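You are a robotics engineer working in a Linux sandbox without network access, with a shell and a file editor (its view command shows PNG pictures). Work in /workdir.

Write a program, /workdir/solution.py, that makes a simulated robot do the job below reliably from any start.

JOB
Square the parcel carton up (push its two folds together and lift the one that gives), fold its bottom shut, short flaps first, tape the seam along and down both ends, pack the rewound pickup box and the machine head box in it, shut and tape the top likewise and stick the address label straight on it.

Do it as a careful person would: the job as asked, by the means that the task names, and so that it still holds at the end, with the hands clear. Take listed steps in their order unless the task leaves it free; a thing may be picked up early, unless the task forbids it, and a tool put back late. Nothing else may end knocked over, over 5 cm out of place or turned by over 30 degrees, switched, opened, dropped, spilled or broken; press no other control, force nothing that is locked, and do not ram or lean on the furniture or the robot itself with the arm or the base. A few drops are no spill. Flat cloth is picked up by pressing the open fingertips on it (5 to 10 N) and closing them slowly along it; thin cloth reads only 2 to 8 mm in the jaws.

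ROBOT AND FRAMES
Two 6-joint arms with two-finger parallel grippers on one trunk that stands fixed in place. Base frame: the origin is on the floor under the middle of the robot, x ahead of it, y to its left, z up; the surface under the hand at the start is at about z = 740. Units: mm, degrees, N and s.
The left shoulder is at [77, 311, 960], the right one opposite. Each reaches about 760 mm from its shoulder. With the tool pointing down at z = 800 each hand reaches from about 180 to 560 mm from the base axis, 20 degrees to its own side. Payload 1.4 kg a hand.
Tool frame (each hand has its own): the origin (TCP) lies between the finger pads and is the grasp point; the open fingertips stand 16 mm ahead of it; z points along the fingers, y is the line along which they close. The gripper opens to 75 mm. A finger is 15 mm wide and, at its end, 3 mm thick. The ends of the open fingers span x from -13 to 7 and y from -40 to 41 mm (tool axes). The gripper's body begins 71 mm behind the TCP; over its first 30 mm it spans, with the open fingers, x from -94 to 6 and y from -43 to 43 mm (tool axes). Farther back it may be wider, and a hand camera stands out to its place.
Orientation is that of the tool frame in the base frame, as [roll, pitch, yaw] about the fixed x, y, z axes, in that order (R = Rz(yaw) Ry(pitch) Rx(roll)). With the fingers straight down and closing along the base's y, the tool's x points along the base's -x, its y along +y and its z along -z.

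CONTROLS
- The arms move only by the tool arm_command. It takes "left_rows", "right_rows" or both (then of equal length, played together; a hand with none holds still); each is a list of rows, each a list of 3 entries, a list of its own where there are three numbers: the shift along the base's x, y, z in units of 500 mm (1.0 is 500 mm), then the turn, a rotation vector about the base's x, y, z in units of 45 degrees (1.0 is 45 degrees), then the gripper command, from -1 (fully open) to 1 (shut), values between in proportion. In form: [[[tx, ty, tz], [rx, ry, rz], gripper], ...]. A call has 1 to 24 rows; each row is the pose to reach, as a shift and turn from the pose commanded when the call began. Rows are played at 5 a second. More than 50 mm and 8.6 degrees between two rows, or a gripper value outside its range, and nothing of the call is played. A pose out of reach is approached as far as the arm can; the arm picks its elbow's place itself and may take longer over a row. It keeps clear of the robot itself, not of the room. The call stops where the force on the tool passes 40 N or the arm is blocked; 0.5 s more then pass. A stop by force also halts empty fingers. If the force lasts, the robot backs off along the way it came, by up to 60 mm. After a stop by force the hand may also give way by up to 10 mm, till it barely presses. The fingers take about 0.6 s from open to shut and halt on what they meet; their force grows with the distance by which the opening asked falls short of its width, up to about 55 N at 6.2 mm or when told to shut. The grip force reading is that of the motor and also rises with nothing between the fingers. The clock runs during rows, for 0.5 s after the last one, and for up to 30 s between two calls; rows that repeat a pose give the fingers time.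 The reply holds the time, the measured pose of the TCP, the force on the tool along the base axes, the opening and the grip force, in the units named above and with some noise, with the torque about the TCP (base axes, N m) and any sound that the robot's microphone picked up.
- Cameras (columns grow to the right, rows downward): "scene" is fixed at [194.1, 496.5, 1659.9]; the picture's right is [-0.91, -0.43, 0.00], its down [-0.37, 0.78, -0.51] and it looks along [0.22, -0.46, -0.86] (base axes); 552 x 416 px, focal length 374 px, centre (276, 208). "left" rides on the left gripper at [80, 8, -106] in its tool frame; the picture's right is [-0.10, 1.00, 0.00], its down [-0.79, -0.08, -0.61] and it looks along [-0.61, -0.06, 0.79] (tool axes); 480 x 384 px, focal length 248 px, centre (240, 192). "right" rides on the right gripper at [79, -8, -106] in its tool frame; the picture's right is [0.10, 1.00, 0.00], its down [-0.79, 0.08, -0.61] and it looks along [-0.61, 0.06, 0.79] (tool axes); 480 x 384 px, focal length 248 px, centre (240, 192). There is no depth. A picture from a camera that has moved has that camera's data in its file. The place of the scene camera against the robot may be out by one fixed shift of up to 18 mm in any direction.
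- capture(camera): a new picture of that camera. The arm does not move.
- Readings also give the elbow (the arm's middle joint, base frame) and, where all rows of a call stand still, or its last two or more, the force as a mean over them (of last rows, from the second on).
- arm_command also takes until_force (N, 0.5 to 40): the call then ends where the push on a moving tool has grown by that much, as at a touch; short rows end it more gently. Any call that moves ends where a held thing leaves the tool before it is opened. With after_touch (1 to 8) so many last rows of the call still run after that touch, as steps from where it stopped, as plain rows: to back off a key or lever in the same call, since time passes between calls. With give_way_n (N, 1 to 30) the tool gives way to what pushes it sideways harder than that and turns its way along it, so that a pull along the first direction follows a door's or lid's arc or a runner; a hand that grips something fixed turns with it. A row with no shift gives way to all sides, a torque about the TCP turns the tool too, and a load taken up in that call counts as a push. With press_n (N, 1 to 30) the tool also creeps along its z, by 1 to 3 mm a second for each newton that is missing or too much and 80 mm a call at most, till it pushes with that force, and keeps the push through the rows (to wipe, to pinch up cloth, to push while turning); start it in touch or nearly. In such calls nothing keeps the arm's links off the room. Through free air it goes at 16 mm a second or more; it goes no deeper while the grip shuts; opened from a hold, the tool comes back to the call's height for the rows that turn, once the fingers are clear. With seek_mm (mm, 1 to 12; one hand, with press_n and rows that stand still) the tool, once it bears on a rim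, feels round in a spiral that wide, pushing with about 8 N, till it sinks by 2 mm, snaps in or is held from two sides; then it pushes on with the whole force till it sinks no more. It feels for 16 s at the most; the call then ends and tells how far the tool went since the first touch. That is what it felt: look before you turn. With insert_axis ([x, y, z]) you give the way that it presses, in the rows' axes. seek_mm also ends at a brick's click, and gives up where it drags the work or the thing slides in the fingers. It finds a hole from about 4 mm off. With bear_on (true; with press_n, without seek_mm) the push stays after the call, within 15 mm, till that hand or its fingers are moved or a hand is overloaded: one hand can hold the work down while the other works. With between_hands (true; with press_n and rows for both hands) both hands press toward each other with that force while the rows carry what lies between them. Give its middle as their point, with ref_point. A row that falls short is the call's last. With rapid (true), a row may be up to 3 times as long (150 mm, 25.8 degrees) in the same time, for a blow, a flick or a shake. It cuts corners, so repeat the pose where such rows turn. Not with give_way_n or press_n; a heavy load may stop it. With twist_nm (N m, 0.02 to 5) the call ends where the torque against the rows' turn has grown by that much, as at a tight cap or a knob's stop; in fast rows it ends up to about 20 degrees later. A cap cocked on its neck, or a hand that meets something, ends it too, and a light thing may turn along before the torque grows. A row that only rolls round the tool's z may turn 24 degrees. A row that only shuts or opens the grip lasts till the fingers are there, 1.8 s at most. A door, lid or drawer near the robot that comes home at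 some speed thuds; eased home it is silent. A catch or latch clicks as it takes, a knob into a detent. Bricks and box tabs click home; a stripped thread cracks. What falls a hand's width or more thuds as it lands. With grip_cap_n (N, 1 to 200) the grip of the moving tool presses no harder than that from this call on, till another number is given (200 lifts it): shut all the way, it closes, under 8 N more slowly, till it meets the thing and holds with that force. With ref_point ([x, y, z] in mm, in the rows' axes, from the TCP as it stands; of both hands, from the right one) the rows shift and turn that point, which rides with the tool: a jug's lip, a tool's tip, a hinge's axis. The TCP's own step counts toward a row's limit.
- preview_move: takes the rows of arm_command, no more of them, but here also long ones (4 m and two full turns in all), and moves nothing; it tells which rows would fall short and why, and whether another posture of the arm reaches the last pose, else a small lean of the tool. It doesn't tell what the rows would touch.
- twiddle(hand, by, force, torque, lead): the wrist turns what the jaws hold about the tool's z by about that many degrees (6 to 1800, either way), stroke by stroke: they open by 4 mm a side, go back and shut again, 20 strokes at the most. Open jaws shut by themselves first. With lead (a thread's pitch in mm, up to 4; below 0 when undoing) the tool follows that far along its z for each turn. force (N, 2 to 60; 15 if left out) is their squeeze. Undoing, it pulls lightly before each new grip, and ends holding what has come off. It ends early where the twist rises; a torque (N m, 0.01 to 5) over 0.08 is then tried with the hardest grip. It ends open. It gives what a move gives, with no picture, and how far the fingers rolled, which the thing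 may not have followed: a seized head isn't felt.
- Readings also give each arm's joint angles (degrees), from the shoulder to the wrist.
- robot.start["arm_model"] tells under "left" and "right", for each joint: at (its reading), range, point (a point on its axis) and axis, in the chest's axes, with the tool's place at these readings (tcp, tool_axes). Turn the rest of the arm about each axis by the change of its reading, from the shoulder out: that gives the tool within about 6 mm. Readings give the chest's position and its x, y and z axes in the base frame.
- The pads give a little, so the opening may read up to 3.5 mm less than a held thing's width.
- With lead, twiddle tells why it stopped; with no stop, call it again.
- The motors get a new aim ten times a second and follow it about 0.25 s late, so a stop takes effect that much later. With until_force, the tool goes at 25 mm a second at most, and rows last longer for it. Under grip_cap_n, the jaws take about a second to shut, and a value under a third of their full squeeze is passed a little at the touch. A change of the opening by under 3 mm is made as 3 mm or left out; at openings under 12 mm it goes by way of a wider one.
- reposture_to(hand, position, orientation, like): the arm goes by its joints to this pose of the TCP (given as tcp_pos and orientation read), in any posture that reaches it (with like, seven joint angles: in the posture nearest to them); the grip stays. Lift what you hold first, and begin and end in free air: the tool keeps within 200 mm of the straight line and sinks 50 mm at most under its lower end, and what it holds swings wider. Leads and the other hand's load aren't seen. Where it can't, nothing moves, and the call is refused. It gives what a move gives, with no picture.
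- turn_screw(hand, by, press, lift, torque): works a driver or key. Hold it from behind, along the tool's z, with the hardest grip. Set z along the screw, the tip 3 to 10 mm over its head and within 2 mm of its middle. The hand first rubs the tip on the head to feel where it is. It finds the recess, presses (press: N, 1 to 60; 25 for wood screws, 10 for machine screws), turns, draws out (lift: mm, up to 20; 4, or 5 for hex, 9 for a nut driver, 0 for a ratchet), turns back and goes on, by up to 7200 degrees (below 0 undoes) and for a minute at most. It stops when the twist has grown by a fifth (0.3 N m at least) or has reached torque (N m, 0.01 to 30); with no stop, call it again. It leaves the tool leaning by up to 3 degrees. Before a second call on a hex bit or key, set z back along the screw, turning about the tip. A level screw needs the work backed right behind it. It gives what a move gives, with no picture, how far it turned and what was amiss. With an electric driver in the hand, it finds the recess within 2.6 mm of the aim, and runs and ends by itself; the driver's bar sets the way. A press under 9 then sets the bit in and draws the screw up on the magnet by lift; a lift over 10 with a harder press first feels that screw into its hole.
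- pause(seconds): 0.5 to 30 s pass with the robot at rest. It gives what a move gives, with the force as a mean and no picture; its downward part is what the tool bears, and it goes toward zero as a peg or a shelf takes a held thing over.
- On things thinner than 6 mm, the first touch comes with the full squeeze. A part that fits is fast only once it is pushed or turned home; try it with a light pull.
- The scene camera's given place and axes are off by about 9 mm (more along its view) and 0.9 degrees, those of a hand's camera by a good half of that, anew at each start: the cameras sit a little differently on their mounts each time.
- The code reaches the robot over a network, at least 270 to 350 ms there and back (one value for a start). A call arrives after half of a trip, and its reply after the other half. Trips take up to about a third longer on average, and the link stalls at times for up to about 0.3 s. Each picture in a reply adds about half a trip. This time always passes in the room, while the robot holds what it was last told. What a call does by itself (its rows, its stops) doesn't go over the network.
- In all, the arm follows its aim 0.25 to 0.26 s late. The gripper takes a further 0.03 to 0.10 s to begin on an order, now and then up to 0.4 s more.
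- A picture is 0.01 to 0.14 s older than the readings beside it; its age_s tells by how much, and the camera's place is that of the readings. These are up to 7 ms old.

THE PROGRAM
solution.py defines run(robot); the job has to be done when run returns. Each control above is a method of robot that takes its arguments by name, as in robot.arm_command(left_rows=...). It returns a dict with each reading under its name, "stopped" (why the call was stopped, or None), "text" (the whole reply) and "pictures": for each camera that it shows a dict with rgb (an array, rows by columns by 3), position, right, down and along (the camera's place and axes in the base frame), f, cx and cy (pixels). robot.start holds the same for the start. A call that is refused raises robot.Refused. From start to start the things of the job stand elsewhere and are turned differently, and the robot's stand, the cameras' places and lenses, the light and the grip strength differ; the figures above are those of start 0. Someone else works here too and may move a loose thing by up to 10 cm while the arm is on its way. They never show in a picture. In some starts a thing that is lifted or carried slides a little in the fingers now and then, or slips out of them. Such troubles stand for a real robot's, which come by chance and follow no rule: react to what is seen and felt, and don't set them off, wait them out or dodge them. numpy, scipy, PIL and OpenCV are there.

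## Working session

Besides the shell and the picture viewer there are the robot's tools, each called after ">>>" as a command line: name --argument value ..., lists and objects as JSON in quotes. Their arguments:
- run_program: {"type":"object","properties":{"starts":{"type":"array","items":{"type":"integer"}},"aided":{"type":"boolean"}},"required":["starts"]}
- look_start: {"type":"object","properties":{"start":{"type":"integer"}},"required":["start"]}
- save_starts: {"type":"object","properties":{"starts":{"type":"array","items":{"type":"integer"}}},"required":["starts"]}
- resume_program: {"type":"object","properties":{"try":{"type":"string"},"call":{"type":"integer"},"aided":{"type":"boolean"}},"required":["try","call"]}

Start 0 reads:
time: 0.0
left_tcp_pos: [263.7, 457.5, 968.1]
left_orientation: [179.2, -0.9, -179.9]
left_contact_force: [-0.3, 0.1, 0.2]
left_torque: [-0.01, -0.02, -0.02]
left_opening: 75.0
left_gripper_force: 0.0
left_joint angles: [-31.8, 5.0, 0.0, 102.2, 73.1, 91.2, -31.7]
left_elbow: [95.9, 322.8, 1223.0]
right_tcp_pos: [304.1, -137.5, 969.5]
right_orientation: [179.7, 0.0, -180.0]
right_contact_force: [0.6, 0.2, -0.9]
right_torque: [0.0, 0.0, -0.03]
right_opening: 75.0
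right_gripper_force: 0.1
right_joint angles: [29.3, 12.7, 0.0, 92.9, 74.3, 89.7, 29.3]
right_elbow: [128.1, -262.0, 1218.0]
chest position: [0.2, -0.0, 959.9]
chest axes: [[1.0, 0.0004, 0.0], [-0.0004, 1.0, 0.0], [0.0, 0.0, 1.0]]
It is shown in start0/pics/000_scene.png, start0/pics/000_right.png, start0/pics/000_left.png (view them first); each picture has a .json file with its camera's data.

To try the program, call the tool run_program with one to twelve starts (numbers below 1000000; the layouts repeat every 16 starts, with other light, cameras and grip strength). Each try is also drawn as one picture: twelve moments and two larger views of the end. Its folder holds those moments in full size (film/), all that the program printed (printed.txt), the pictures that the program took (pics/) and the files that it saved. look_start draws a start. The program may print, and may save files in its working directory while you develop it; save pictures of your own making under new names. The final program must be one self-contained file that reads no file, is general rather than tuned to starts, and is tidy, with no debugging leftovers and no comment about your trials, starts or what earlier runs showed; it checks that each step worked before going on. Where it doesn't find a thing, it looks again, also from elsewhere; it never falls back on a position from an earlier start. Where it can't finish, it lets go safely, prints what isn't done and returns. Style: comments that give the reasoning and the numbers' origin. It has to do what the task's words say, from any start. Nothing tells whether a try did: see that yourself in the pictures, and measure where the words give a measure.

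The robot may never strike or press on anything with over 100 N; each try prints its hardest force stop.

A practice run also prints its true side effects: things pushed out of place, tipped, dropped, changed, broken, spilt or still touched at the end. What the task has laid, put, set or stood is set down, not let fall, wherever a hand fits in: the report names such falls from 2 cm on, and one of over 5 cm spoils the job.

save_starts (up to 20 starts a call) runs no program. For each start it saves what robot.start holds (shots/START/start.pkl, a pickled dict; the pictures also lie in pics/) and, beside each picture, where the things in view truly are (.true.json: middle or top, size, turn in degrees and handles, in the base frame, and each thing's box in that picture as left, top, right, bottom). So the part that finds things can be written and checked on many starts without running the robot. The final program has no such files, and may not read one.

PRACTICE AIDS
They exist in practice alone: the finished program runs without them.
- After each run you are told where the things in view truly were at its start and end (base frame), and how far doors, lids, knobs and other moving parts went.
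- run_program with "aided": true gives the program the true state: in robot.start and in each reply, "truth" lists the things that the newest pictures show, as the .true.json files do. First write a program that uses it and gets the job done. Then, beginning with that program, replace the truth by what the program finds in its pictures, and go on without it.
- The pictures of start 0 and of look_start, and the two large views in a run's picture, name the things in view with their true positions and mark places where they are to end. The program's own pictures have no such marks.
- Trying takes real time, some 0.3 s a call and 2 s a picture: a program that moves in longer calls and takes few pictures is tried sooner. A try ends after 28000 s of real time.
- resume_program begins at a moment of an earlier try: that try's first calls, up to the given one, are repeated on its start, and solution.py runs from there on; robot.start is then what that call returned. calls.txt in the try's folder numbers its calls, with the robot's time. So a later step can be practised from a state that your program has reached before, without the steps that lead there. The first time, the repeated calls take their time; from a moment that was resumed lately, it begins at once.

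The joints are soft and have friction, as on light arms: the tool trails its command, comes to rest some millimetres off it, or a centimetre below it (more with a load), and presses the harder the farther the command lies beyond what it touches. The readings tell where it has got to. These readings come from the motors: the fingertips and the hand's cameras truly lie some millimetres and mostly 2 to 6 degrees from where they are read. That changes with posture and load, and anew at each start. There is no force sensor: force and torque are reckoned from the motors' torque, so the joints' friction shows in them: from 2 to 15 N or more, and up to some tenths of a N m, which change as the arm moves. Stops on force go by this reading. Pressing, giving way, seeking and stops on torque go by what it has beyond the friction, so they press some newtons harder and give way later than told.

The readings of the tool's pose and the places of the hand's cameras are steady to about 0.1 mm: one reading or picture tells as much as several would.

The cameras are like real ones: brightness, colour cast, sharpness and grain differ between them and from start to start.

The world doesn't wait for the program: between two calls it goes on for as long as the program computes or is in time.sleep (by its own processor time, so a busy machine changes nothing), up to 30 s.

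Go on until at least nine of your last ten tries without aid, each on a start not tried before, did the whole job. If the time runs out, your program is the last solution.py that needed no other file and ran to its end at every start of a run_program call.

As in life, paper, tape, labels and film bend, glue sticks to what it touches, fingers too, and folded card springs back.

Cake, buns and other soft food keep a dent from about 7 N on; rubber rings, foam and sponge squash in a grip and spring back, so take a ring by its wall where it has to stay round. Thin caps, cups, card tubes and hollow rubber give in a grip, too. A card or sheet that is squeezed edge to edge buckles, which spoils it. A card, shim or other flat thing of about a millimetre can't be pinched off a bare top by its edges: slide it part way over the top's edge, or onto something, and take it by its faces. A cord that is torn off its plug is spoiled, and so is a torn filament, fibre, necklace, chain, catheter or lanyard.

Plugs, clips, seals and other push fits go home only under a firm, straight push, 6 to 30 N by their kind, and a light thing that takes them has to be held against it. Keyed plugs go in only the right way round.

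```bash
cd /workdir; ls -laR . | head -50; cat start0/pics/*.json; nproc; free -g; python3 --version
```

```text
.:
total 16
drwxr-xr-x  4 agent agent 4096 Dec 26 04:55 .
drwxr-xr-x 22 root  root  4096 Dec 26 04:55 ..
drwxr-xr-x  2 agent agent 4096 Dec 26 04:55 pics
drwxr-xr-x  3 agent agent 4096 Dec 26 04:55 start0

./pics:
total 8
drwxr-xr-x 2 agent agent 4096 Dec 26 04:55 .
drwxr-xr-x 4 agent agent 4096 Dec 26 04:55 ..

./start0:
total 12
drwxr-xr-x 3 agent agent 4096 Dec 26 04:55 .
drwxr-xr-x 4 agent agent 4096 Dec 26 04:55 ..
drwxr-xr-x 2 agent agent 4096 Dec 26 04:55 pics

./start0/pics:
total 912
drwxr-xr-x 2 agent agent   4096 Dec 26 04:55 .
drwxr-xr-x 3 agent agent   4096 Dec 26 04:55 ..
-rw-r--r-- 1 agent agent    196 Jan  1  1970 000_left.json
-rw-r--r-- 1 agent agent 268973 Jan  1  1970 000_left.png
-rw-r--r-- 1 agent agent    196 Jan  1  1970 000_right.json
-rw-r--r-- 1 agent agent 244357 Jan  1  1970 000_right.png
-rw-r--r-- 1 agent agent    196 Jan  1  1970 000_scene.json
-rw-r--r-- 1 agent agent 393407 Jan  1  1970 000_scene.png
{"position": [185.2, 463.1, 1075.4], "right": [0.0952, 0.9954, 0.0133], "down": [0.7963, -0.0841, 0.599], "along": [0.5973, -0.0464, -0.8006], "f": 248.3, "cx": 240.0, "cy": 192.0, "age_s": 0.043}{"position": [224.8, -145.9, 1074.9], "right": [-0.0984, 0.9951, 0.0055], "down": [0.787, 0.0745, 0.6125], "along": [0.6091, 0.0646, -0.7905], "f": 248.3, "cx": 240.0, "cy": 192.0, "age_s": 0.053}{"position": [194.1, 496.5, 1659.9], "right": [-0.9051, -0.4253, 0.0], "down": [-0.3661, 0.779, -0.5091], "along": [0.2165, -0.4608, -0.8607], "f": 373.7, "cx": 276.0, "cy": 208.0, "age_s": 0.055}2
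               total        used        free      shared  buff/cache   available
Mem:               3           0           3           0           0           3
Swap:              0           0           0
Python 3.13.15
```

View /workdir/start0/pics/000_scene.png

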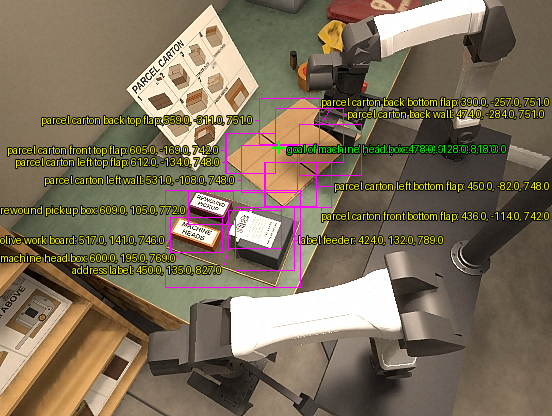

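View /workdir/start0/pics/000_right.png

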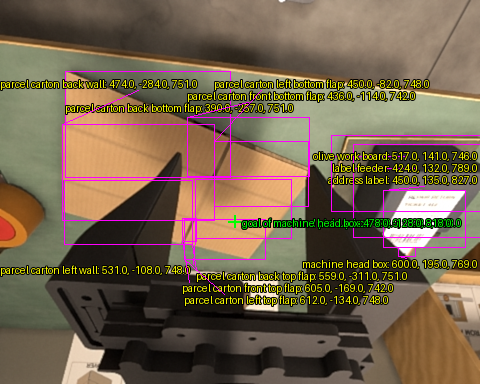

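View /workdir/start0/pics/000_left.png

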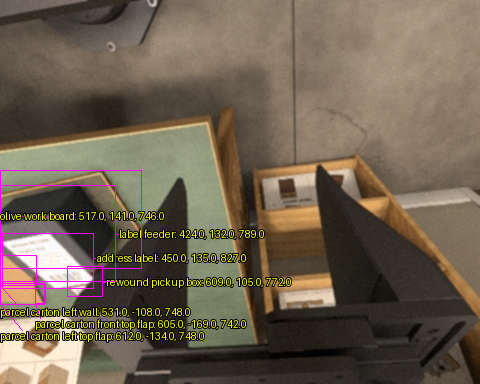

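>>> save_starts --starts '[0,1,2,3,4,5,6,7,8,9,10,11,12,13,14,15]'

```text
shots/0: start.pkl, pics/000_scene.true.json, pics/000_right.true.json, pics/000_left.true.json
shots/1: start.pkl, pics/000_scene.true.json, pics/000_right.true.json, pics/000_left.true.json
shots/2: start.pkl, pics/000_scene.true.json, pics/000_right.true.json, pics/000_left.true.json
shots/3: start.pkl, pics/000_scene.true.json, pics/000_right.true.json, pics/000_left.true.json
shots/4: start.pkl, pics/000_scene.true.json, pics/000_right.true.json, pics/000_left.true.json
shots/5: start.pkl, pics/000_scene.true.json, pics/000_right.true.json, pics/000_left.true.json
shots/6: start.pkl, pics/000_scene.true.json, pics/000_right.true.json, pics/000_left.true.json
shots/7: start.pkl, pics/000_scene.true.json, pics/000_right.true.json, pics/000_left.true.json
shots/8: start.pkl, pics/000_scene.true.json, pics/000_right.true.json, pics/000_left.true.json
shots/9: start.pkl, pics/000_scene.true.json, pics/000_right.true.json, pics/000_left.true.json
shots/10: start.pkl, pics/000_scene.true.json, pics/000_right.true.json, pics/000_left.true.json
shots/11: start.pkl, pics/000_scene.true.json, pics/000_right.true.json, pics/000_left.true.json
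shots/12: start.pkl, pics/000_scene.true.json, pics/000_right.true.json, pics/000_left.true.json
shots/13: start.pkl, pics/000_scene.true.json, pics/000_right.true.json, pics/000_left.true.json
shots/14: start.pkl, pics/000_scene.true.json, pics/000_right.true.json, pics/000_left.true.json
shots/15: start.pkl, pics/000_scene.true.json, pics/000_right.true.json, pics/000_left.true.json
```

```bash
cd /workdir; ls -R . | head -80; python3 -c "import mujoco" ; pip list 2>/dev/null
```

```text
.:
pics
shots
start0

./pics:

./shots:
0
1
10
11
12
13
14
15
2
3
4
5
6
7
8
9

./shots/0:
pics
start.pkl

./shots/0/pics:
000_left.json
000_left.png
000_left.true.json
000_right.json
000_right.png
000_right.true.json
000_scene.json
000_scene.png
000_scene.true.json

./shots/1:
pics
start.pkl

./shots/1/pics:
000_left.json
000_left.png
000_left.true.json
000_right.json
000_right.png
000_right.true.json
000_scene.json
000_scene.png
000_scene.true.json

./shots/10:
pics
start.pkl

./shots/10/pics:
000_left.json
000_left.png
000_left.true.json
000_right.json
000_right.png
000_right.true.json
000_scene.json
000_scene.png
000_scene.true.json

./shots/11:
pics
start.pkl

./shots/11/pics:
000_left.json
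000_left.png
000_left.true.json
000_right.json
000_right.png
```

```bash
cd /workdir; cat shots/0/pics/000_scene.true.json; echo; python3 -c "
import pickle
d=pickle.load(open('shots/0/start.pkl','rb'))
for k,v in d.items():
    if k=='pictures': continue
    print(k,':',v)
"; python3 -c "
import numpy, scipy, cv2, PIL; print(numpy.__version__, scipy.__version__, cv2.__version__, PIL.__version__)"; python3 -c "import matplotlib"
```

```text
{"time_s": 0.0, "things": [{"name": "rewound pickup box", "centre": [609.0, 105.0, 772.0], "size": [110.0, 52.0, 40.0], "yaw": -174.0, "tilt": 0, "foot_top_z": [752.0, 792.0], "box": [188, 191, 233, 224]}, {"name": "parcel carton inside", "top": [478.0, -128.0, 818.0], "size": [208.0, 138.0], "yaw": -108.0}, {"name": "machine head box", "centre": [600.0, 195.0, 769.0], "size": [125.0, 50.0, 35.0], "yaw": -174.0, "tilt": 0, "foot_top_z": [752.0, 787.0], "box": [170, 217, 222, 252]}, {"name": "address label", "centre": [450.0, 135.0, 827.0], "size": [76.0, 114.0, 0.0], "yaw": 96.0, "tilt": 0, "foot_top_z": [826.0, 828.0], "box": [228, 210, 281, 248]}, {"name": "parcel carton back bottom flap", "centre": [390.0, -257.0, 751.0], "handles": [[350.0, -281.0, 751.0]], "moves": "turns", "axis": [-0.31, -0.95, 0.0], "pivot": [426.0, -268.0, 751.0], "now": 0.0, "shut_open": [90.0, 0.0], "box": [299, 124, 361, 175]}, {"name": "parcel carton front bottom flap", "centre": [436.0, -114.0, 742.0], "handles": [[418.0, -71.0, 742.0]], "moves": "turns", "axis": [0.31, 0.95, 0.0], "pivot": [472.0, -126.0, 742.0], "now": 0.0, "shut_open": [90.0, 0.0], "box": [265, 162, 331, 207]}, {"name": "parcel carton left bottom flap", "centre": [450.0, -82.0, 748.0], "handles": [[414.0, -95.0, 749.0]], "moves": "turns", "axis": [-0.31, -0.95, 0.03], "pivot": [486.0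, -94.0, 748.0], "now": 0.0, "shut_open": [90.0, 0.0], "box": [264, 162, 316, 206]}, {"name": "parcel carton back wall", "centre": [474.0, -284.0, 751.0], "moves": "turns", "axis": [-0.95, 0.31, 0.0], "pivot": [440.0, -389.0, 749.0], "now": 178.0, "shut_open": [90.0, 0.0], "box": [275, 108, 343, 162]}, {"name": "parcel carton left wall", "centre": [531.0, -108.0, 748.0], "moves": "turns", "axis": [-0.95, 0.31, 0.0], "pivot": [508.0, -179.0, 749.0], "now": 2.0, "shut_open": [90.0, 0.0], "box": [241, 145, 297, 192]}, {"name": "label feeder", "centre": [424.0, 132.0, 789.0], "size": [120.0, 118.0, 75.0], "yaw": 96.0, "tilt": 0, "foot_top_z": [752.0, 827.0], "box": [235, 207, 294, 270]}, {"name": "parcel carton back top flap", "centre": [559.0, -311.0, 751.0], "handles": [[587.0, -320.0, 751.0]], "moves": "turns", "axis": [0.31, 0.95, 0.0], "pivot": [522.0, -300.0, 751.0], "now": 0.0, "shut_open": [90.0, 0.0], "box": [259, 98, 319, 144]}, {"name": "parcel carton front top flap", "centre": [605.0, -169.0, 742.0], "handles": [[633.0, -178.0, 742.0]], "moves": "turns", "axis": [-0.31, -0.95, 0.0], "pivot": [568.0, -157.0, 742.0], "now": 0.0, "shut_open": [90.0, 0.0], "box": [225, 133, 275, 173]}, {"name": "parcel carton left top flap", "centre": [612.0, -134.0, 748.0], "handles": [[640.0, -143.0, 748.0]], "moves": "turns", "axis": [0.31, 0.95, -0.03], "pivot": [575.0, -122.0, 748.0], "now": 0.0, "shut_open": [90.0, 0.0], "box": [226, 133, 275, 173]}, {"name": "olive work board", "centre": [517.0, 141.0, 746.0], "size": [200.0, 320.0, 12.0], "yaw": 96.0, "tilt": 0, "foot_top_z": [740.0, 752.0], "box": [165, 190, 300, 287]}]}
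stopped : None
text : time: 0.0
left_tcp_pos: [263.7, 457.5, 968.1]
left_orientation: [179.2, -0.9, -179.9]
left_contact_force: [-0.3, 0.1, 0.2]
left_torque: [-0.01, -0.02, -0.02]
left_opening: 75.0
left_gripper_force: 0.0
left_joint angles: [-31.8, 5.0, 0.0, 102.2, 73.1, 91.2, -31.7]
left_elbow: [95.9, 322.8, 1223.0]
right_tcp_pos: [304.1, -137.5, 969.5]
right_orientation: [179.7, 0.0, -180.0]
right_contact_force: [0.6, 0.2, -0.9]
right_torque: [0.0, 0.0, -0.03]
right_opening: 75.0
right_gripper_force: 0.1
right_joint angles: [29.3, 12.7, 0.0, 92.9, 74.3, 89.7, 29.3]
right_elbow: [128.1, -262.0, 1218.0]
chest position: [0.2, -0.0, 959.9]
chest axes: [[1.0, 0.0004, 0.0], [-0.0004, 1.0, 0.0], [0.0, 0.0, 1.0]]
time : 0.0
left_tcp_pos : [263.7, 457.5, 968.1]
left_orientation : [179.2, -0.9, -179.9]
left_contact_force : [-0.3, 0.1, 0.2]
left_torque : [-0.01, -0.02, -0.02]
left_opening : 75.0
left_gripper_force : 0.0
left_joint angles : [-31.8, 5.0, 0.0, 102.2, 73.1, 91.2, -31.7]
left_elbow : [95.9, 322.8, 1223.0]
right_tcp_pos : [304.1, -137.5, 969.5]
right_orientation : [179.7, 0.0, -180.0]
right_contact_force : [0.6, 0.2, -0.9]
right_torque : [0.0, 0.0, -0.03]
right_opening : 75.0
right_gripper_force : 0.1
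right_joint angles : [29.3, 12.7, 0.0, 92.9, 74.3, 89.7, 29.3]
right_elbow : [128.1, -262.0, 1218.0]
chest position : [0.2, -0.0, 959.9]
chest axes : [[1.0, 0.0004, 0.0], [-0.0004, 1.0, 0.0], [0.0, 0.0, 1.0]]
arm_model : {'left': {'at': [-31.8, 5.0, 0.0, 102.22, 73.09, 91.16, -31.68], 'range': [[-148.0, 173.0], [-88.0, 118.0], [0.0, 0.0], [2.0, 175.0], [-88.0, 88.0], [2.0, 178.0], [-118.0, 118.0]], 'point': [[60.0, 300.0, -40.9], [77.0, 310.5, 0.0], [77.0, 310.5, 0.0], [96.5, 322.6, 263.0], [310.5, 455.3, 247.8], [343.8, 475.9, 173.6], [309.7, 455.6, 138.5]], 'axis': [[0.0, 0.0, -1.0], [-0.5269, 0.8499, 0.0], [0.0, 0.0, 0.0], [-0.5269, 0.8499, 0.0], [-0.5269, 0.8499, 0.0], [0.8499, 0.5269, -0.0053], [0.0152, -0.0144, 0.9998]], 'slides': [False, False, False, False, False, False, False], 'tcp': [263.7, 457.4, 8.2], 'tool_axes': [[-0.9999, -0.0021, 0.0152], [-0.0019, 0.9999, 0.0145], [-0.0152, 0.0144, -0.9998]]}, 'right': {'at': [29.29, 12.69, 0.0, 92.86, 74.32, 89.73, 29.27], 'range': [[-148.0, 173.0], [-88.0, 118.0], [0.0, 0.0], [2.0, 175.0], [-88.0, 88.0], [2.0, 178.0], [-118.0, 118.0]], 'point': [[60.0, -300.0, -40.9], [77.4, -290.2, 0.0], [77.4, -290.2, 0.0], [128.0, -261.8, 257.6], [347.9, -138.5, 249.7], [382.5, -119.1, 175.8], [348.0, -138.2, 140.4]], 'axis': [[0.0, 0.0, 1.0], [-0.4893, 0.8721, 0.0], [0.0, 0.0, 0.0], [-0.4893, 0.8721, 0.0], [-0.4893, 0.8721, 0.0], [-0.8721, -0.4893, -0.0022], [-0.0003, 0.0051, -1.0]], 'slides': [False, False, False, False, False, False, False], 'tcp': [304.0, -137.6, 9.4], 'tool_axes': [[-1.0, -0.0004, 0.0003], [-0.0004, 1.0, 0.0051], [-0.0003, 0.0051, -1.0]]}}
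2.3.5 1.16.1 4.12.0 12.3.0Traceback (most recent call last):
  File "<string>", line 1, in <module>
    import matplotlib
ModuleNotFoundError: No module named 'matplotlib'
```

```bash
cd /workdir; mkdir -p v; python3 -c "
from PIL import Image
im=Image.open('shots/0/pics/000_scene.png'); print(im.size)
im.resize((im.width*3,im.height*3),Image.LANCZOS).save('v/a.png')
W=Image.new('RGB',(552*4,416*4))
for i in range(16):
    W.paste(Image.open(f'shots/{i}/pics/000_scene.png'),((i%4)*552,(i//4)*416))
W.save('v/b.png')
"
```

```text
(552, 416)
```

View /workdir/v/a.png

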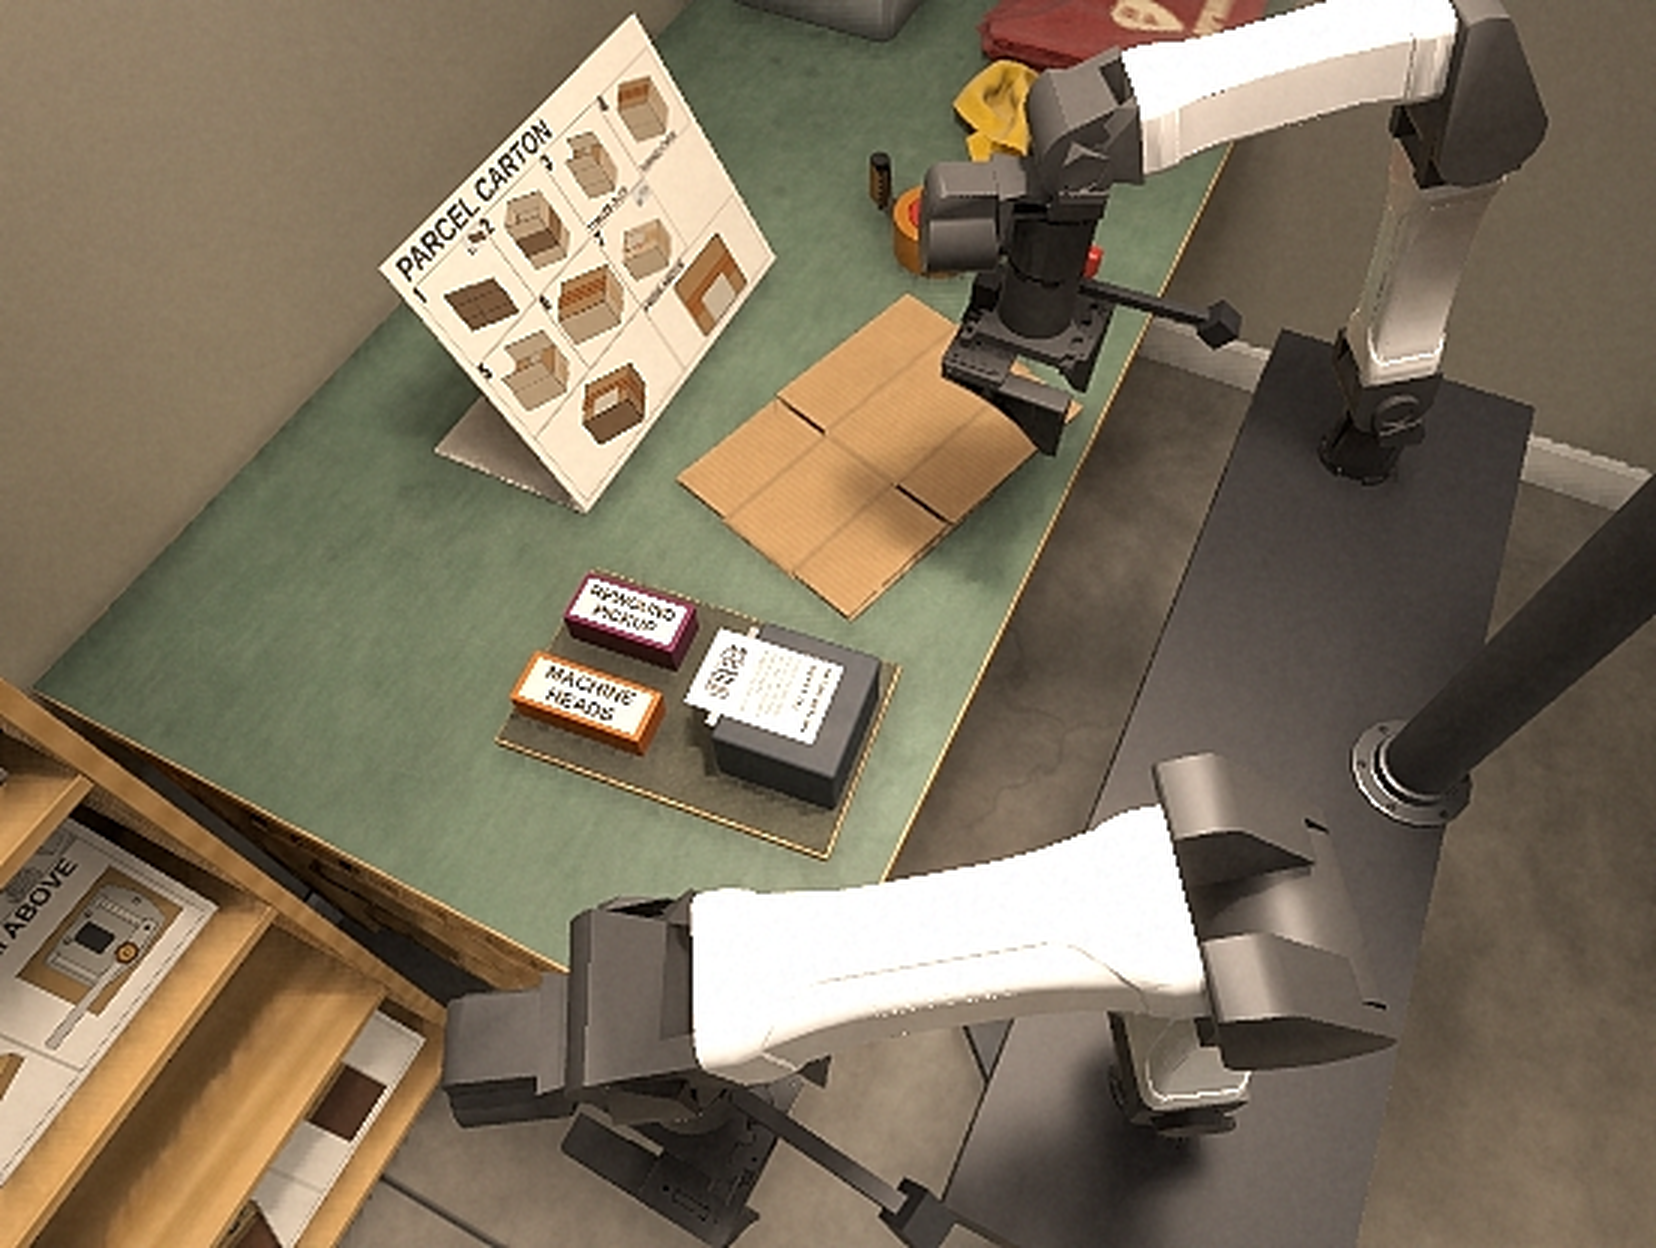

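View /workdir/v/b.png

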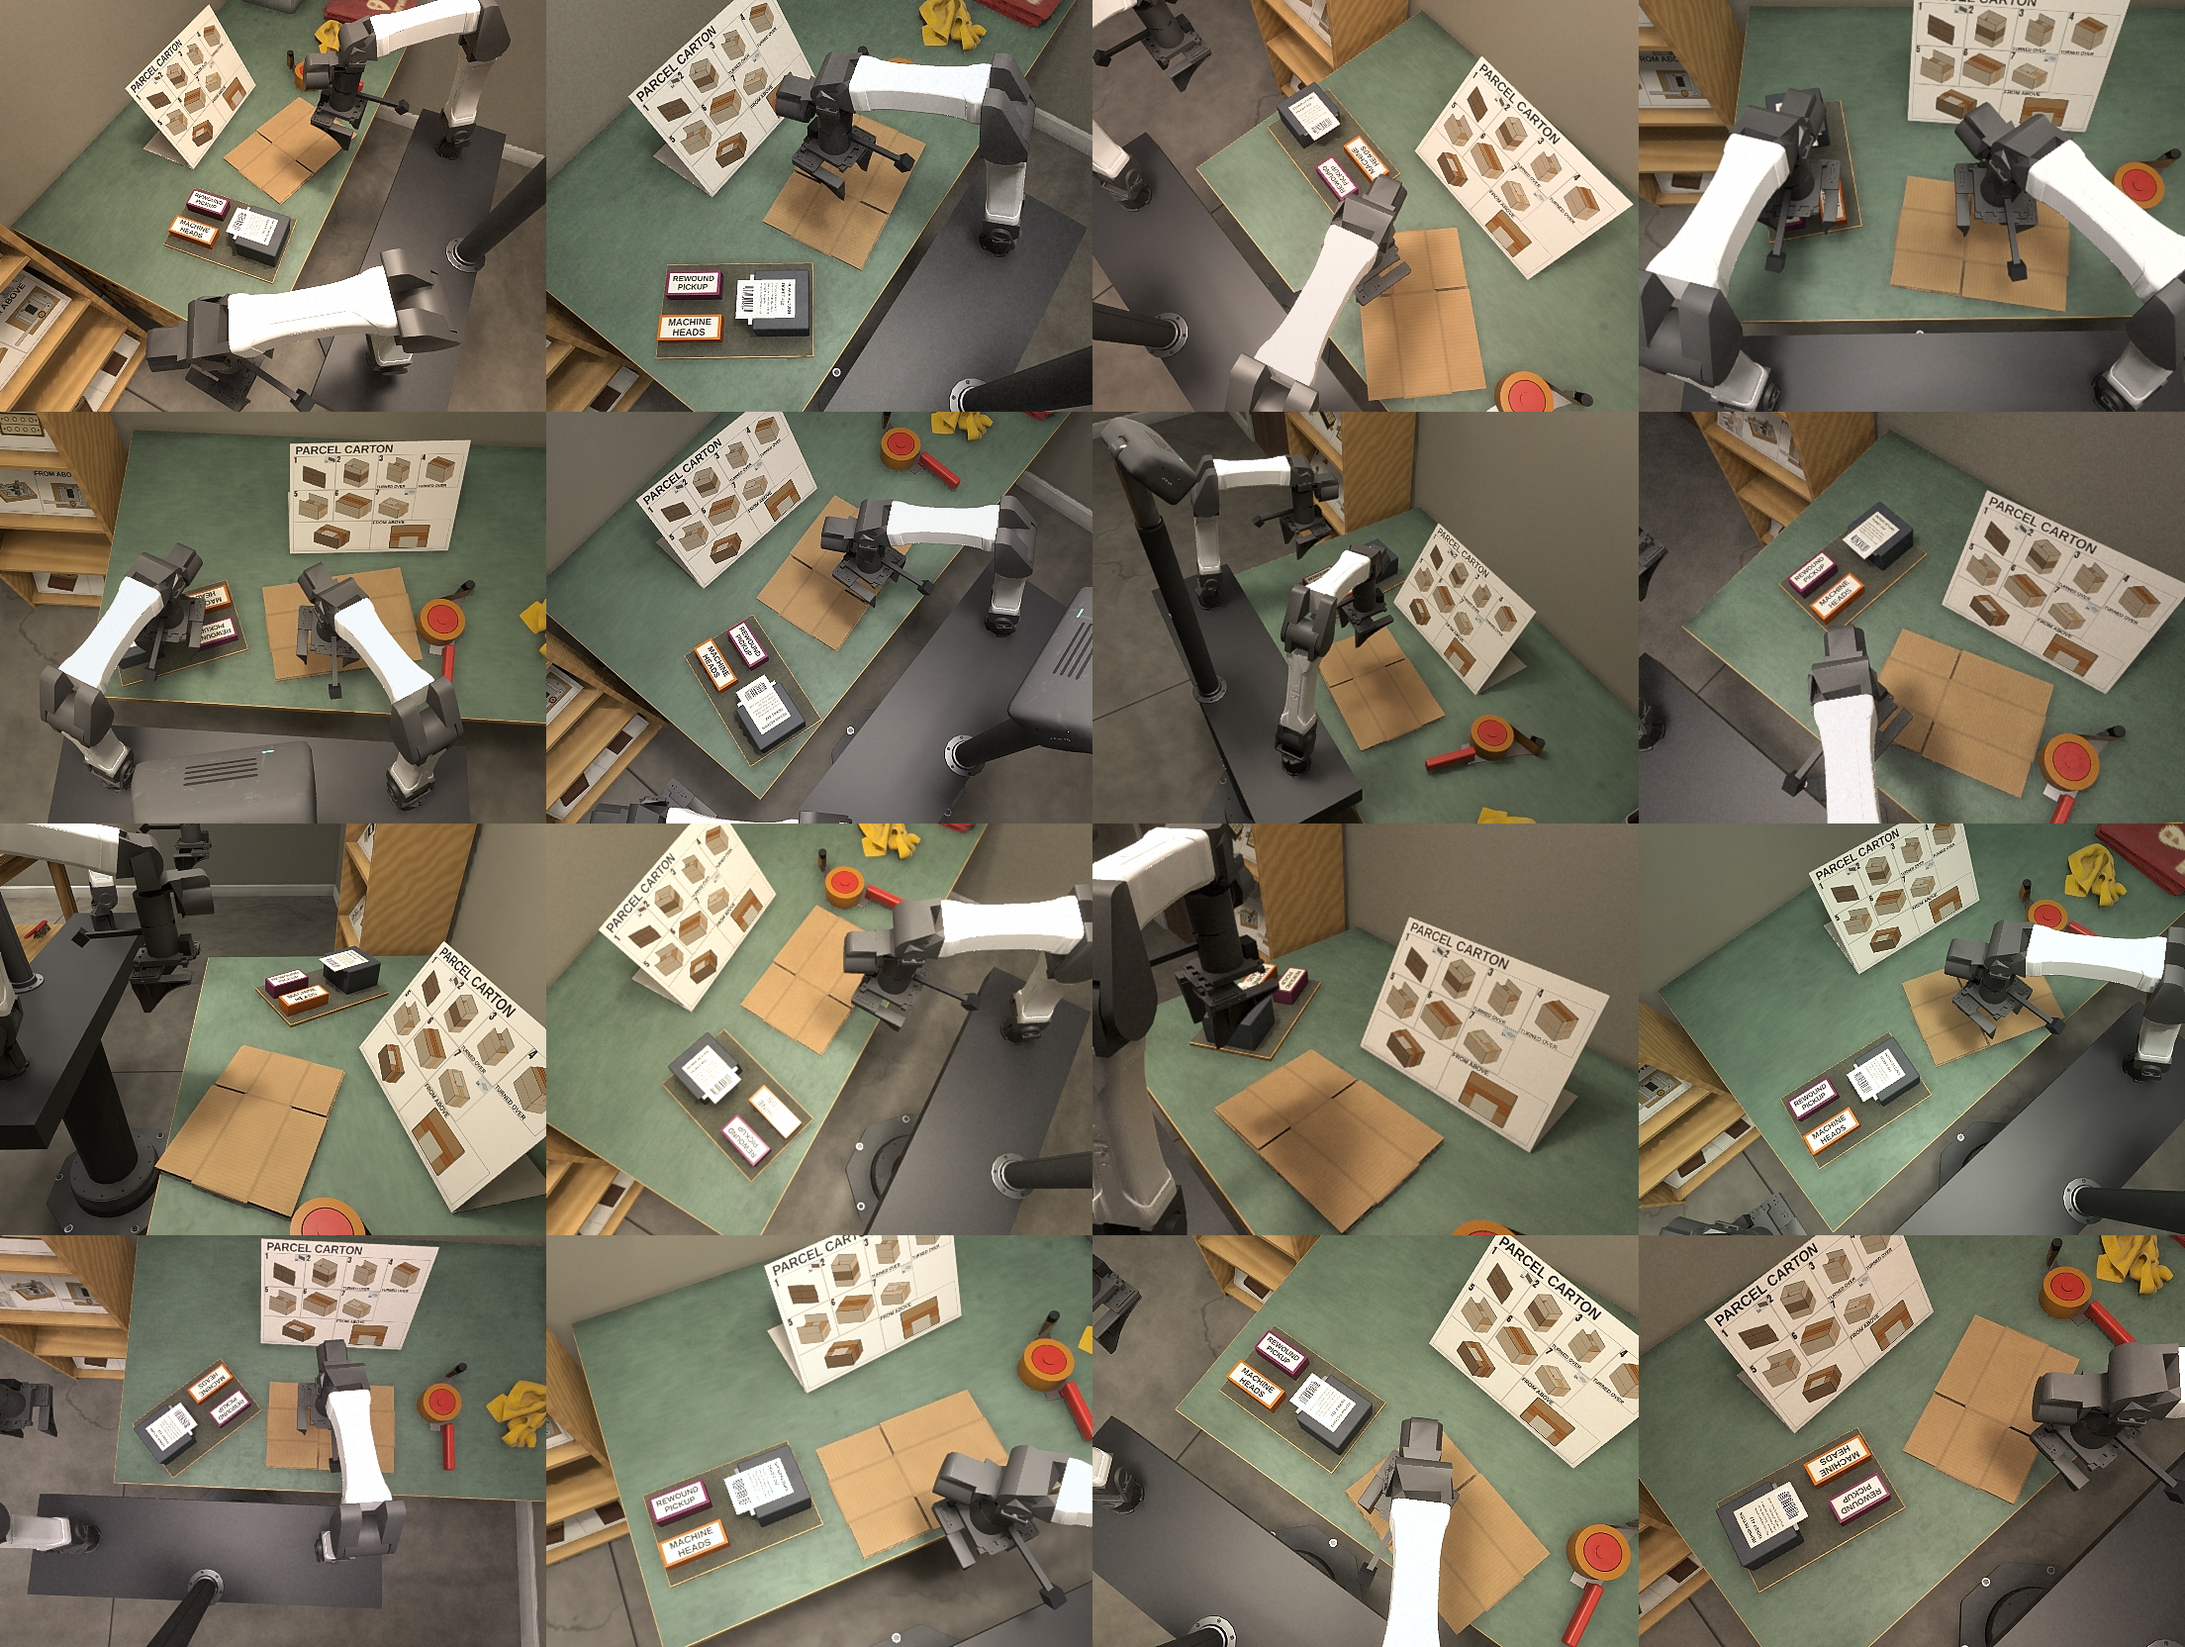

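```bash
cd /workdir; cat > tab.py <<'E'
import json,glob,pickle
for i in range(16):
    th={}
    for c in ('scene','left','right'):
        for t in json.load(open(f'shots/{i}/pics/000_{c}.true.json'))['things']:
            th[t['name']]=t
    d=pickle.load(open(f'shots/{i}/start.pkl','rb'))
    print('---',i,d['left_tcp_pos'],d['right_tcp_pos'],d['chest position'],'cam',[round(float(x)) for x in d['pictures']['scene']['position']],round(d['pictures']['scene']['f']))
    for n,t in th.items():
        if 'flap' in n or 'wall' in n:
            if i not in (3,12): continue
        t=dict(t); t.pop('box'); t.pop('name')
        if i not in (3,12):
            if 'board' in n: continue
            print('  ',n,t.get('centre',t.get('top')),t.get('size'),t.get('yaw'))
        else: print('  ',n,t)
E
python3 tab.py
```

```text
--- 0 [263.7, 457.5, 968.1] [304.1, -137.5, 969.5] [0.2, -0.0, 959.9] cam [194, 496, 1660] 374Traceback (most recent call last):
  File "/workdir/tab.py", line 12, in <module>
    t=dict(t); t.pop('box'); t.pop('name')
               ~~~~~^^^^^^^
KeyError: 'box'
```

```bash
cd /workdir; sed -i "s/t.pop('box')/t.pop('box',0)/" tab.py; python3 tab.py
```

```text
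--- 0 [263.7, 457.5, 968.1] [304.1, -137.5, 969.5] [0.2, -0.0, 959.9] cam [194, 496, 1660] 374
   rewound pickup box [609.0, 105.0, 772.0] [110.0, 52.0, 40.0] -174.0
   parcel carton inside [478.0, -128.0, 818.0] [208.0, 138.0] -108.0
   machine head box [600.0, 195.0, 769.0] [125.0, 50.0, 35.0] -174.0
   address label [450.0, 135.0, 827.0] [76.0, 114.0, 0.0] 96.0
   label feeder [424.0, 132.0, 789.0] [120.0, 118.0, 75.0] 96.0
--- 1 [286.0, 423.5, 966.1] [344.7, -193.0, 969.4] [0.1, 0.0, 960.1] cam [151, 199, 1790] 503
   rewound pickup box [526.0, 109.0, 772.0] [110.0, 52.0, 40.0] -144.0
   parcel carton inside [356.0, -224.0, 818.0] [208.0, 138.0] -83.0
   machine head box [473.0, 182.0, 769.0] [125.0, 50.0, 35.0] -144.0
   address label [374.0, 55.0, 827.0] [76.0, 114.0, 0.0] 126.0
   label feeder [353.0, 40.0, 789.0] [120.0, 118.0, 75.0] 126.0
   carton leaflet [738.0, -289.0, 873.0] [420.0, 193.0, 265.0] -91.0
--- 2 [283.4, 431.8, 968.4] [286.6, -172.1, 990.7] [-0.0, -0.1, 960.2] cam [217, -311, 1796] 454
   rewound pickup box [447.0, 72.0, 772.0] [110.0, 52.0, 40.0] 86.0
   parcel carton inside [395.0, -196.0, 818.0] [208.0, 138.0] -125.0
   machine head box [537.0, 66.0, 769.0] [125.0, 50.0, 35.0] 86.0
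   address label [502.0, 223.0, 827.0] [76.0, 114.0, 0.0] -4.0
   label feeder [504.0, 249.0, 789.0] [120.0, 118.0, 75.0] -4.0
--- 3 [327.7, 223.2, 969.5] [322.0, -91.1, 969.1] [-0.0, -0.1, 960.1] cam [96, 63, 1733] 472
   parcel carton {'centre': [375.0, -42.0, 742.0], 'size': [220.0, 101.0, 4.0], 'yaw': -99.0, 'tilt': 0, 'foot_top_z': [740.0, 743.0]}
   rewound pickup box {'centre': [441.0, 300.0, 772.0], 'size': [110.0, 52.0, 40.0], 'yaw': 10.0, 'tilt': 0, 'foot_top_z': [752.0, 792.0]}
   parcel carton inside {'top': [331.0, -35.0, 818.0], 'size': [208.0, 138.0], 'yaw': -99.0}
   machine head box {'centre': [458.0, 211.0, 769.0], 'size': [125.0, 50.0, 35.0], 'yaw': 10.0, 'tilt': 0, 'foot_top_z': [752.0, 787.0]}
   address label {'centre': [602.0, 283.0, 827.0], 'size': [76.0, 114.0, 0.0], 'yaw': -80.0, 'tilt': 0, 'foot_top_z': [826.0, 828.0]}
   parcel carton front bottom flap {'centre': [288.0, -28.0, 742.0], 'handles': [[264.0, 12.0, 742.0]], 'moves': 'turns', 'axis': [0.16, 0.99, 0.0], 'pivot': [325.0, -34.0, 742.0], 'now': 0.0, 'shut_open': [90.0, 0.0]}
   parcel carton left bottom flap {'centre': [297.0, 6.0, 748.0], 'handles': [[264.0, -13.0, 749.0]], 'moves': 'turns', 'axis': [-0.16, -0.99, 0.03], 'pivot': [335.0, 0.0, 748.0], 'now': 0.0, 'shut_open': [90.0, 0.0]}
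   parcel carton left wall {'centre': [381.0, -7.0, 748.0], 'moves': 'turns', 'axis': [-0.99, 0.16, 0.0], 'pivot': [369.0, -81.0, 749.0], 'now': 2.0, 'shut_open': [90.0, 0.0]}
   parcel carton back bottom flap {'centre': [264.0, -176.0, 751.0], 'handles': [[229.0, -206.0, 751.0]], 'moves': 'turns', 'axis': [-0.16, -0.99, 0.0], 'pivot': [302.0, -182.0, 751.0], 'now': 0.0, 'shut_open': [90.0, 0.0]}
   parcel carton back wall {'centre': [352.0, -190.0, 751.0], 'moves': 'turns', 'axis': [-0.99, 0.16, 0.0], 'pivot': [334.0, -298.0, 749.0], 'now': 178.0, 'shut_open': [90.0, 0.0]}
   parcel carton front top flap {'centre': [463.0, -56.0, 742.0], 'handles': [[492.0, -60.0, 742.0]], 'moves': 'turns', 'axis': [-0.16, -0.99, 0.0], 'pivot': [425.0, -50.0, 742.0], 'now': 0.0, 'shut_open': [90.0, 0.0]}
   parcel carton left top flap {'centre': [465.0, -20.0, 748.0], 'handles': [[494.0, -25.0, 748.0]], 'moves': 'turns', 'axis': [0.16, 0.99, -0.03], 'pivot': [427.0, -14.0, 748.0], 'now': 0.0, 'shut_open': [90.0, 0.0]}
   parcel carton back top flap {'centre': [439.0, -204.0, 751.0], 'handles': [[469.0, -208.0, 751.0]], 'moves': 'turns', 'axis': [0.16, 0.99, 0.0], 'pivot': [402.0, -198.0, 751.0], 'now': 0.0, 'shut_open': [90.0, 0.0]}
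   olive work board {'centre': [536.0, 271.0, 746.0], 'size': [200.0, 320.0, 12.0], 'yaw': -80.0, 'tilt': 0, 'foot_top_z': [740.0, 752.0]}
   label feeder {'centre': [628.0, 288.0, 789.0], 'size': [120.0, 118.0, 75.0], 'yaw': -80.0, 'tilt': 0, 'foot_top_z': [752.0, 827.0]}
   red tape gun {'centre': [434.0, -450.0, 769.0], 'size': [307.0, 125.0, 58.0], 'yaw': -22.0, 'tilt': 0, 'foot_top_z': [740.0, 798.0], 'handles': [[341.0, -431.0, 769.0]]}
--- 4 [284.5, 178.6, 1012.1] [304.8, -128.1, 969.6] [0.0, -0.2, 960.2] cam [-30, -44, 2098] 572
   parcel carton [458.0, -96.0, 742.0] [220.0, 101.0, 4.0] -78.0
   rewound pickup box [414.0, 144.0, 772.0] [110.0, 52.0, 40.0] 111.0
   parcel carton inside [414.0, -105.0, 818.0] [208.0, 138.0] -78.0
   machine head box [498.0, 176.0, 769.0] [125.0, 50.0, 35.0] 111.0
   address label [401.0, 305.0, 827.0] [76.0, 114.0, 0.0] 21.0
   label feeder [392.0, 329.0, 789.0] [120.0, 118.0, 75.0] 21.0
   red tape gun [441.0, -420.0, 769.0] [307.0, 125.0, 58.0] -7.0
--- 5 [266.2, 458.4, 1021.2] [300.4, -147.3, 969.5] [0.2, -0.2, 960.0] cam [120, 298, 2129] 572
   rewound pickup box [504.0, 95.0, 772.0] [110.0, 52.0, 40.0] 162.0
   parcel carton inside [418.0, -137.0, 818.0] [208.0, 138.0] -86.0
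   machine head box [531.0, 181.0, 769.0] [125.0, 50.0, 35.0] 162.0
   address label [370.0, 186.0, 827.0] [76.0, 114.0, 0.0] 72.0
   label feeder [345.0, 194.0, 789.0] [120.0, 118.0, 75.0] 72.0
--- 6 [316.4, 235.6, 1006.4] [318.7, -98.4, 969.4] [0.0, 0.0, 960.0] cam [-113, -918, 2092] 572
   parcel carton [381.0, -53.0, 742.0] [220.0, 101.0, 4.0] -95.0
   rewound pickup box [420.0, 296.0, 772.0] [110.0, 52.0, 40.0] 6.0
   parcel carton inside [337.0, -49.0, 818.0] [208.0, 138.0] -95.0
   machine head box [429.0, 206.0, 769.0] [125.0, 50.0, 35.0] 6.0
   address label [579.0, 266.0, 827.0] [76.0, 114.0, 0.0] -84.0
   label feeder [605.0, 269.0, 789.0] [120.0, 118.0, 75.0] -84.0
   carton leaflet [691.0, -92.0, 873.0] [420.0, 193.0, 265.0] -88.0
--- 7 [234.4, 496.5, 969.6] [270.6, -38.8, 969.3] [-0.2, 0.0, 960.1] cam [224, -197, 1753] 460
   parcel carton [463.0, -60.0, 742.0] [220.0, 101.0, 4.0] -76.0
   rewound pickup box [531.0, 327.0, 772.0] [110.0, 52.0, 40.0] -8.0
   parcel carton inside [420.0, -71.0, 818.0] [208.0, 138.0] -76.0
   machine head box [519.0, 238.0, 769.0] [125.0, 50.0, 35.0] -8.0
   address label [679.0, 261.0, 827.0] [76.0, 114.0, 0.0] -98.0
--- 8 [282.8, 431.6, 989.0] [324.3, -223.1, 969.4] [-0.2, 0.2, 959.9] cam [550, -897, 1407] 429
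   rewound pickup box [594.0, 130.0, 772.0] [110.0, 52.0, 40.0] 28.0
   parcel carton inside [512.0, -234.0, 818.0] [208.0, 138.0] -112.0
   machine head box [635.0, 50.0, 769.0] [125.0, 50.0, 35.0] 28.0
   address label [752.0, 162.0, 827.0] [76.0, 114.0, 0.0] -62.0
--- 9 [271.3, 449.2, 968.9] [300.1, -144.9, 1017.9] [0.1, 0.1, 959.9] cam [303, 229, 1801] 439
   parcel carton [551.0, -177.0, 742.0] [220.0, 101.0, 4.0] -94.0
   rewound pickup box [479.0, 205.0, 772.0] [110.0, 52.0, 40.0] -15.0
   parcel carton inside [506.0, -174.0, 818.0] [208.0, 138.0] -94.0
   machine head box [455.0, 118.0, 769.0] [125.0, 50.0, 35.0] -15.0
   address label [617.0, 121.0, 827.0] [76.0, 114.0, 0.0] -105.0
--- 10 [233.7, 495.1, 968.1] [258.5, -87.6, 1023.4] [-0.1, -0.0, 960.0] cam [67, -651, 1445] 489
   rewound pickup box [610.0, 256.0, 772.0] [110.0, 52.0, 40.0] -147.0
   parcel carton inside [360.0, -75.0, 818.0] [208.0, 138.0] -86.0
   machine head box [561.0, 332.0, 769.0] [125.0, 50.0, 35.0] -147.0
   address label [456.0, 210.0, 827.0] [76.0, 114.0, 0.0] 123.0
   label feeder [434.0, 195.0, 789.0] [120.0, 118.0, 75.0] 123.0
--- 11 [248.1, 482.3, 999.7] [319.2, -98.9, 969.7] [0.0, -0.1, 959.9] cam [220, 225, 1792] 427
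   rewound pickup box [510.0, 299.0, 772.0] [110.0, 52.0, 40.0] -98.0
   parcel carton inside [420.0, -112.0, 818.0] [208.0, 138.0] -110.0
   machine head box [421.0, 311.0, 769.0] [125.0, 50.0, 35.0] -98.0
   address label [445.0, 152.0, 827.0] [76.0, 114.0, 0.0] 172.0
   label feeder [441.0, 126.0, 789.0] [120.0, 118.0, 75.0] 172.0
--- 12 [300.4, 398.3, 967.6] [333.7, -258.7, 969.3] [0.1, -0.0, 960.0] cam [185, -142, 1829] 379
   rewound pickup box {'centre': [421.0, -23.0, 772.0], 'size': [110.0, 52.0, 40.0], 'yaw': 131.0, 'tilt': 0, 'foot_top_z': [752.0, 792.0]}
   parcel carton inside {'top': [343.0, -240.0, 818.0], 'size': [208.0, 138.0], 'yaw': -90.0}
   machine head box {'centre': [490.0, 36.0, 769.0], 'size': [125.0, 50.0, 35.0], 'yaw': 131.0, 'tilt': 0, 'foot_top_z': [752.0, 787.0]}
   address label {'centre': [354.0, 124.0, 827.0], 'size': [76.0, 114.0, 0.0], 'yaw': 41.0, 'tilt': 0, 'foot_top_z': [826.0, 828.0]}
   parcel carton left bottom flap {'centre': [303.0, -205.0, 748.0], 'handles': [[273.0, -229.0, 749.0]], 'moves': 'turns', 'axis': [0.0, -1.0, 0.03], 'pivot': [341.0, -205.0, 748.0], 'now': 0.0, 'shut_open': [90.0, 0.0]}
   parcel carton front bottom flap {'centre': [299.0, -240.0, 742.0], 'handles': [[269.0, -204.0, 742.0]], 'moves': 'turns', 'axis': [0.0, 1.0, 0.0], 'pivot': [337.0, -240.0, 742.0], 'now': 0.0, 'shut_open': [90.0, 0.0]}
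   parcel carton left wall {'centre': [388.0, -205.0, 748.0], 'moves': 'turns', 'axis': [-1.0, 0.0, 0.0], 'pivot': [388.0, -280.0, 749.0], 'now': 2.0, 'shut_open': [90.0, 0.0]}
   parcel carton back bottom flap {'centre': [299.0, -390.0, 751.0], 'handles': [[269.0, -426.0, 751.0]], 'moves': 'turns', 'axis': [0.0, -1.0, 0.0], 'pivot': [337.0, -390.0, 751.0], 'now': 0.0, 'shut_open': [90.0, 0.0]}
   parcel carton back wall {'centre': [388.0, -390.0, 751.0], 'moves': 'turns', 'axis': [-1.0, 0.0, 0.0], 'pivot': [388.0, -500.0, 749.0], 'now': 178.0, 'shut_open': [90.0, 0.0]}
   parcel carton left top flap {'centre': [473.0, -205.0, 748.0], 'handles': [[503.0, -205.0, 748.0]], 'moves': 'turns', 'axis': [0.0, 1.0, -0.03], 'pivot': [435.0, -205.0, 748.0], 'now': 0.0, 'shut_open': [90.0, 0.0]}
   parcel carton front top flap {'centre': [477.0, -240.0, 742.0], 'handles': [[507.0, -240.0, 742.0]], 'moves': 'turns', 'axis': [0.0, -1.0, 0.0], 'pivot': [439.0, -240.0, 742.0], 'now': 0.0, 'shut_open': [90.0, 0.0]}
   parcel carton back top flap {'centre': [477.0, -390.0, 751.0], 'handles': [[507.0, -390.0, 751.0]], 'moves': 'turns', 'axis': [0.0, 1.0, 0.0], 'pivot': [439.0, -390.0, 751.0], 'now': 0.0, 'shut_open': [90.0, 0.0]}
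   label feeder {'centre': [337.0, 143.0, 789.0], 'size': [120.0, 118.0, 75.0], 'yaw': 41.0, 'tilt': 0, 'foot_top_z': [752.0, 827.0]}
   olive work board {'centre': [398.0, 73.0, 746.0], 'size': [200.0, 320.0, 12.0], 'yaw': 41.0, 'tilt': 0, 'foot_top_z': [740.0, 752.0]}
   carton leaflet {'centre': [728.0, -310.0, 873.0], 'size': [420.0, 193.0, 265.0], 'yaw': -90.0, 'tilt': 0, 'foot_top_z': [740.0, 1005.0]}
   red tape gun {'centre': [428.0, -630.0, 769.0], 'size': [307.0, 125.0, 58.0], 'yaw': 0.0, 'tilt': 0, 'foot_top_z': [740.0, 798.0], 'handles': [[334.0, -647.0, 769.0]]}
--- 13 [215.4, 510.8, 969.4] [267.0, -60.8, 969.0] [-0.1, 0.1, 960.1] cam [215, 239, 1814] 550
   parcel carton [493.0, -21.0, 742.0] [220.0, 101.0, 4.0] -90.0
   rewound pickup box [606.0, 382.0, 772.0] [110.0, 52.0, 40.0] -90.0
   parcel carton inside [448.0, -21.0, 818.0] [208.0, 138.0] -90.0
   machine head box [516.0, 382.0, 769.0] [125.0, 50.0, 35.0] -90.0
   address label [561.0, 227.0, 827.0] [76.0, 114.0, 0.0] 180.0
   label feeder [561.0, 201.0, 789.0] [120.0, 118.0, 75.0] 180.0
--- 14 [257.6, 466.0, 1023.7] [300.9, -146.1, 969.1] [-0.0, 0.0, 960.0] cam [229, -150, 1806] 505
   rewound pickup box [482.0, 269.0, 772.0] [110.0, 52.0, 40.0] -91.0
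   parcel carton inside [366.0, -146.0, 818.0] [208.0, 138.0] -106.0
   machine head box [393.0, 271.0, 769.0] [125.0, 50.0, 35.0] -91.0
   address label [435.0, 115.0, 827.0] [76.0, 114.0, 0.0] 179.0
   label feeder [434.0, 89.0, 789.0] [120.0, 118.0, 75.0] 179.0
--- 15 [246.7, 479.1, 1009.4] [261.1, -82.8, 1013.4] [0.1, 0.0, 960.0] cam [265, 265, 1779] 525
   parcel carton [468.0, -90.0, 742.0] [220.0, 101.0, 4.0] -68.0
   rewound pickup box [516.0, 191.0, 772.0] [110.0, 52.0, 40.0] 80.0
   parcel carton inside [427.0, -107.0, 818.0] [208.0, 138.0] -68.0
   machine head box [604.0, 175.0, 769.0] [125.0, 50.0, 35.0] 80.0
   address label [588.0, 335.0, 827.0] [76.0, 114.0, 0.0] -10.0
   label feeder [593.0, 361.0, 789.0] [120.0, 118.0, 75.0] -10.0
```

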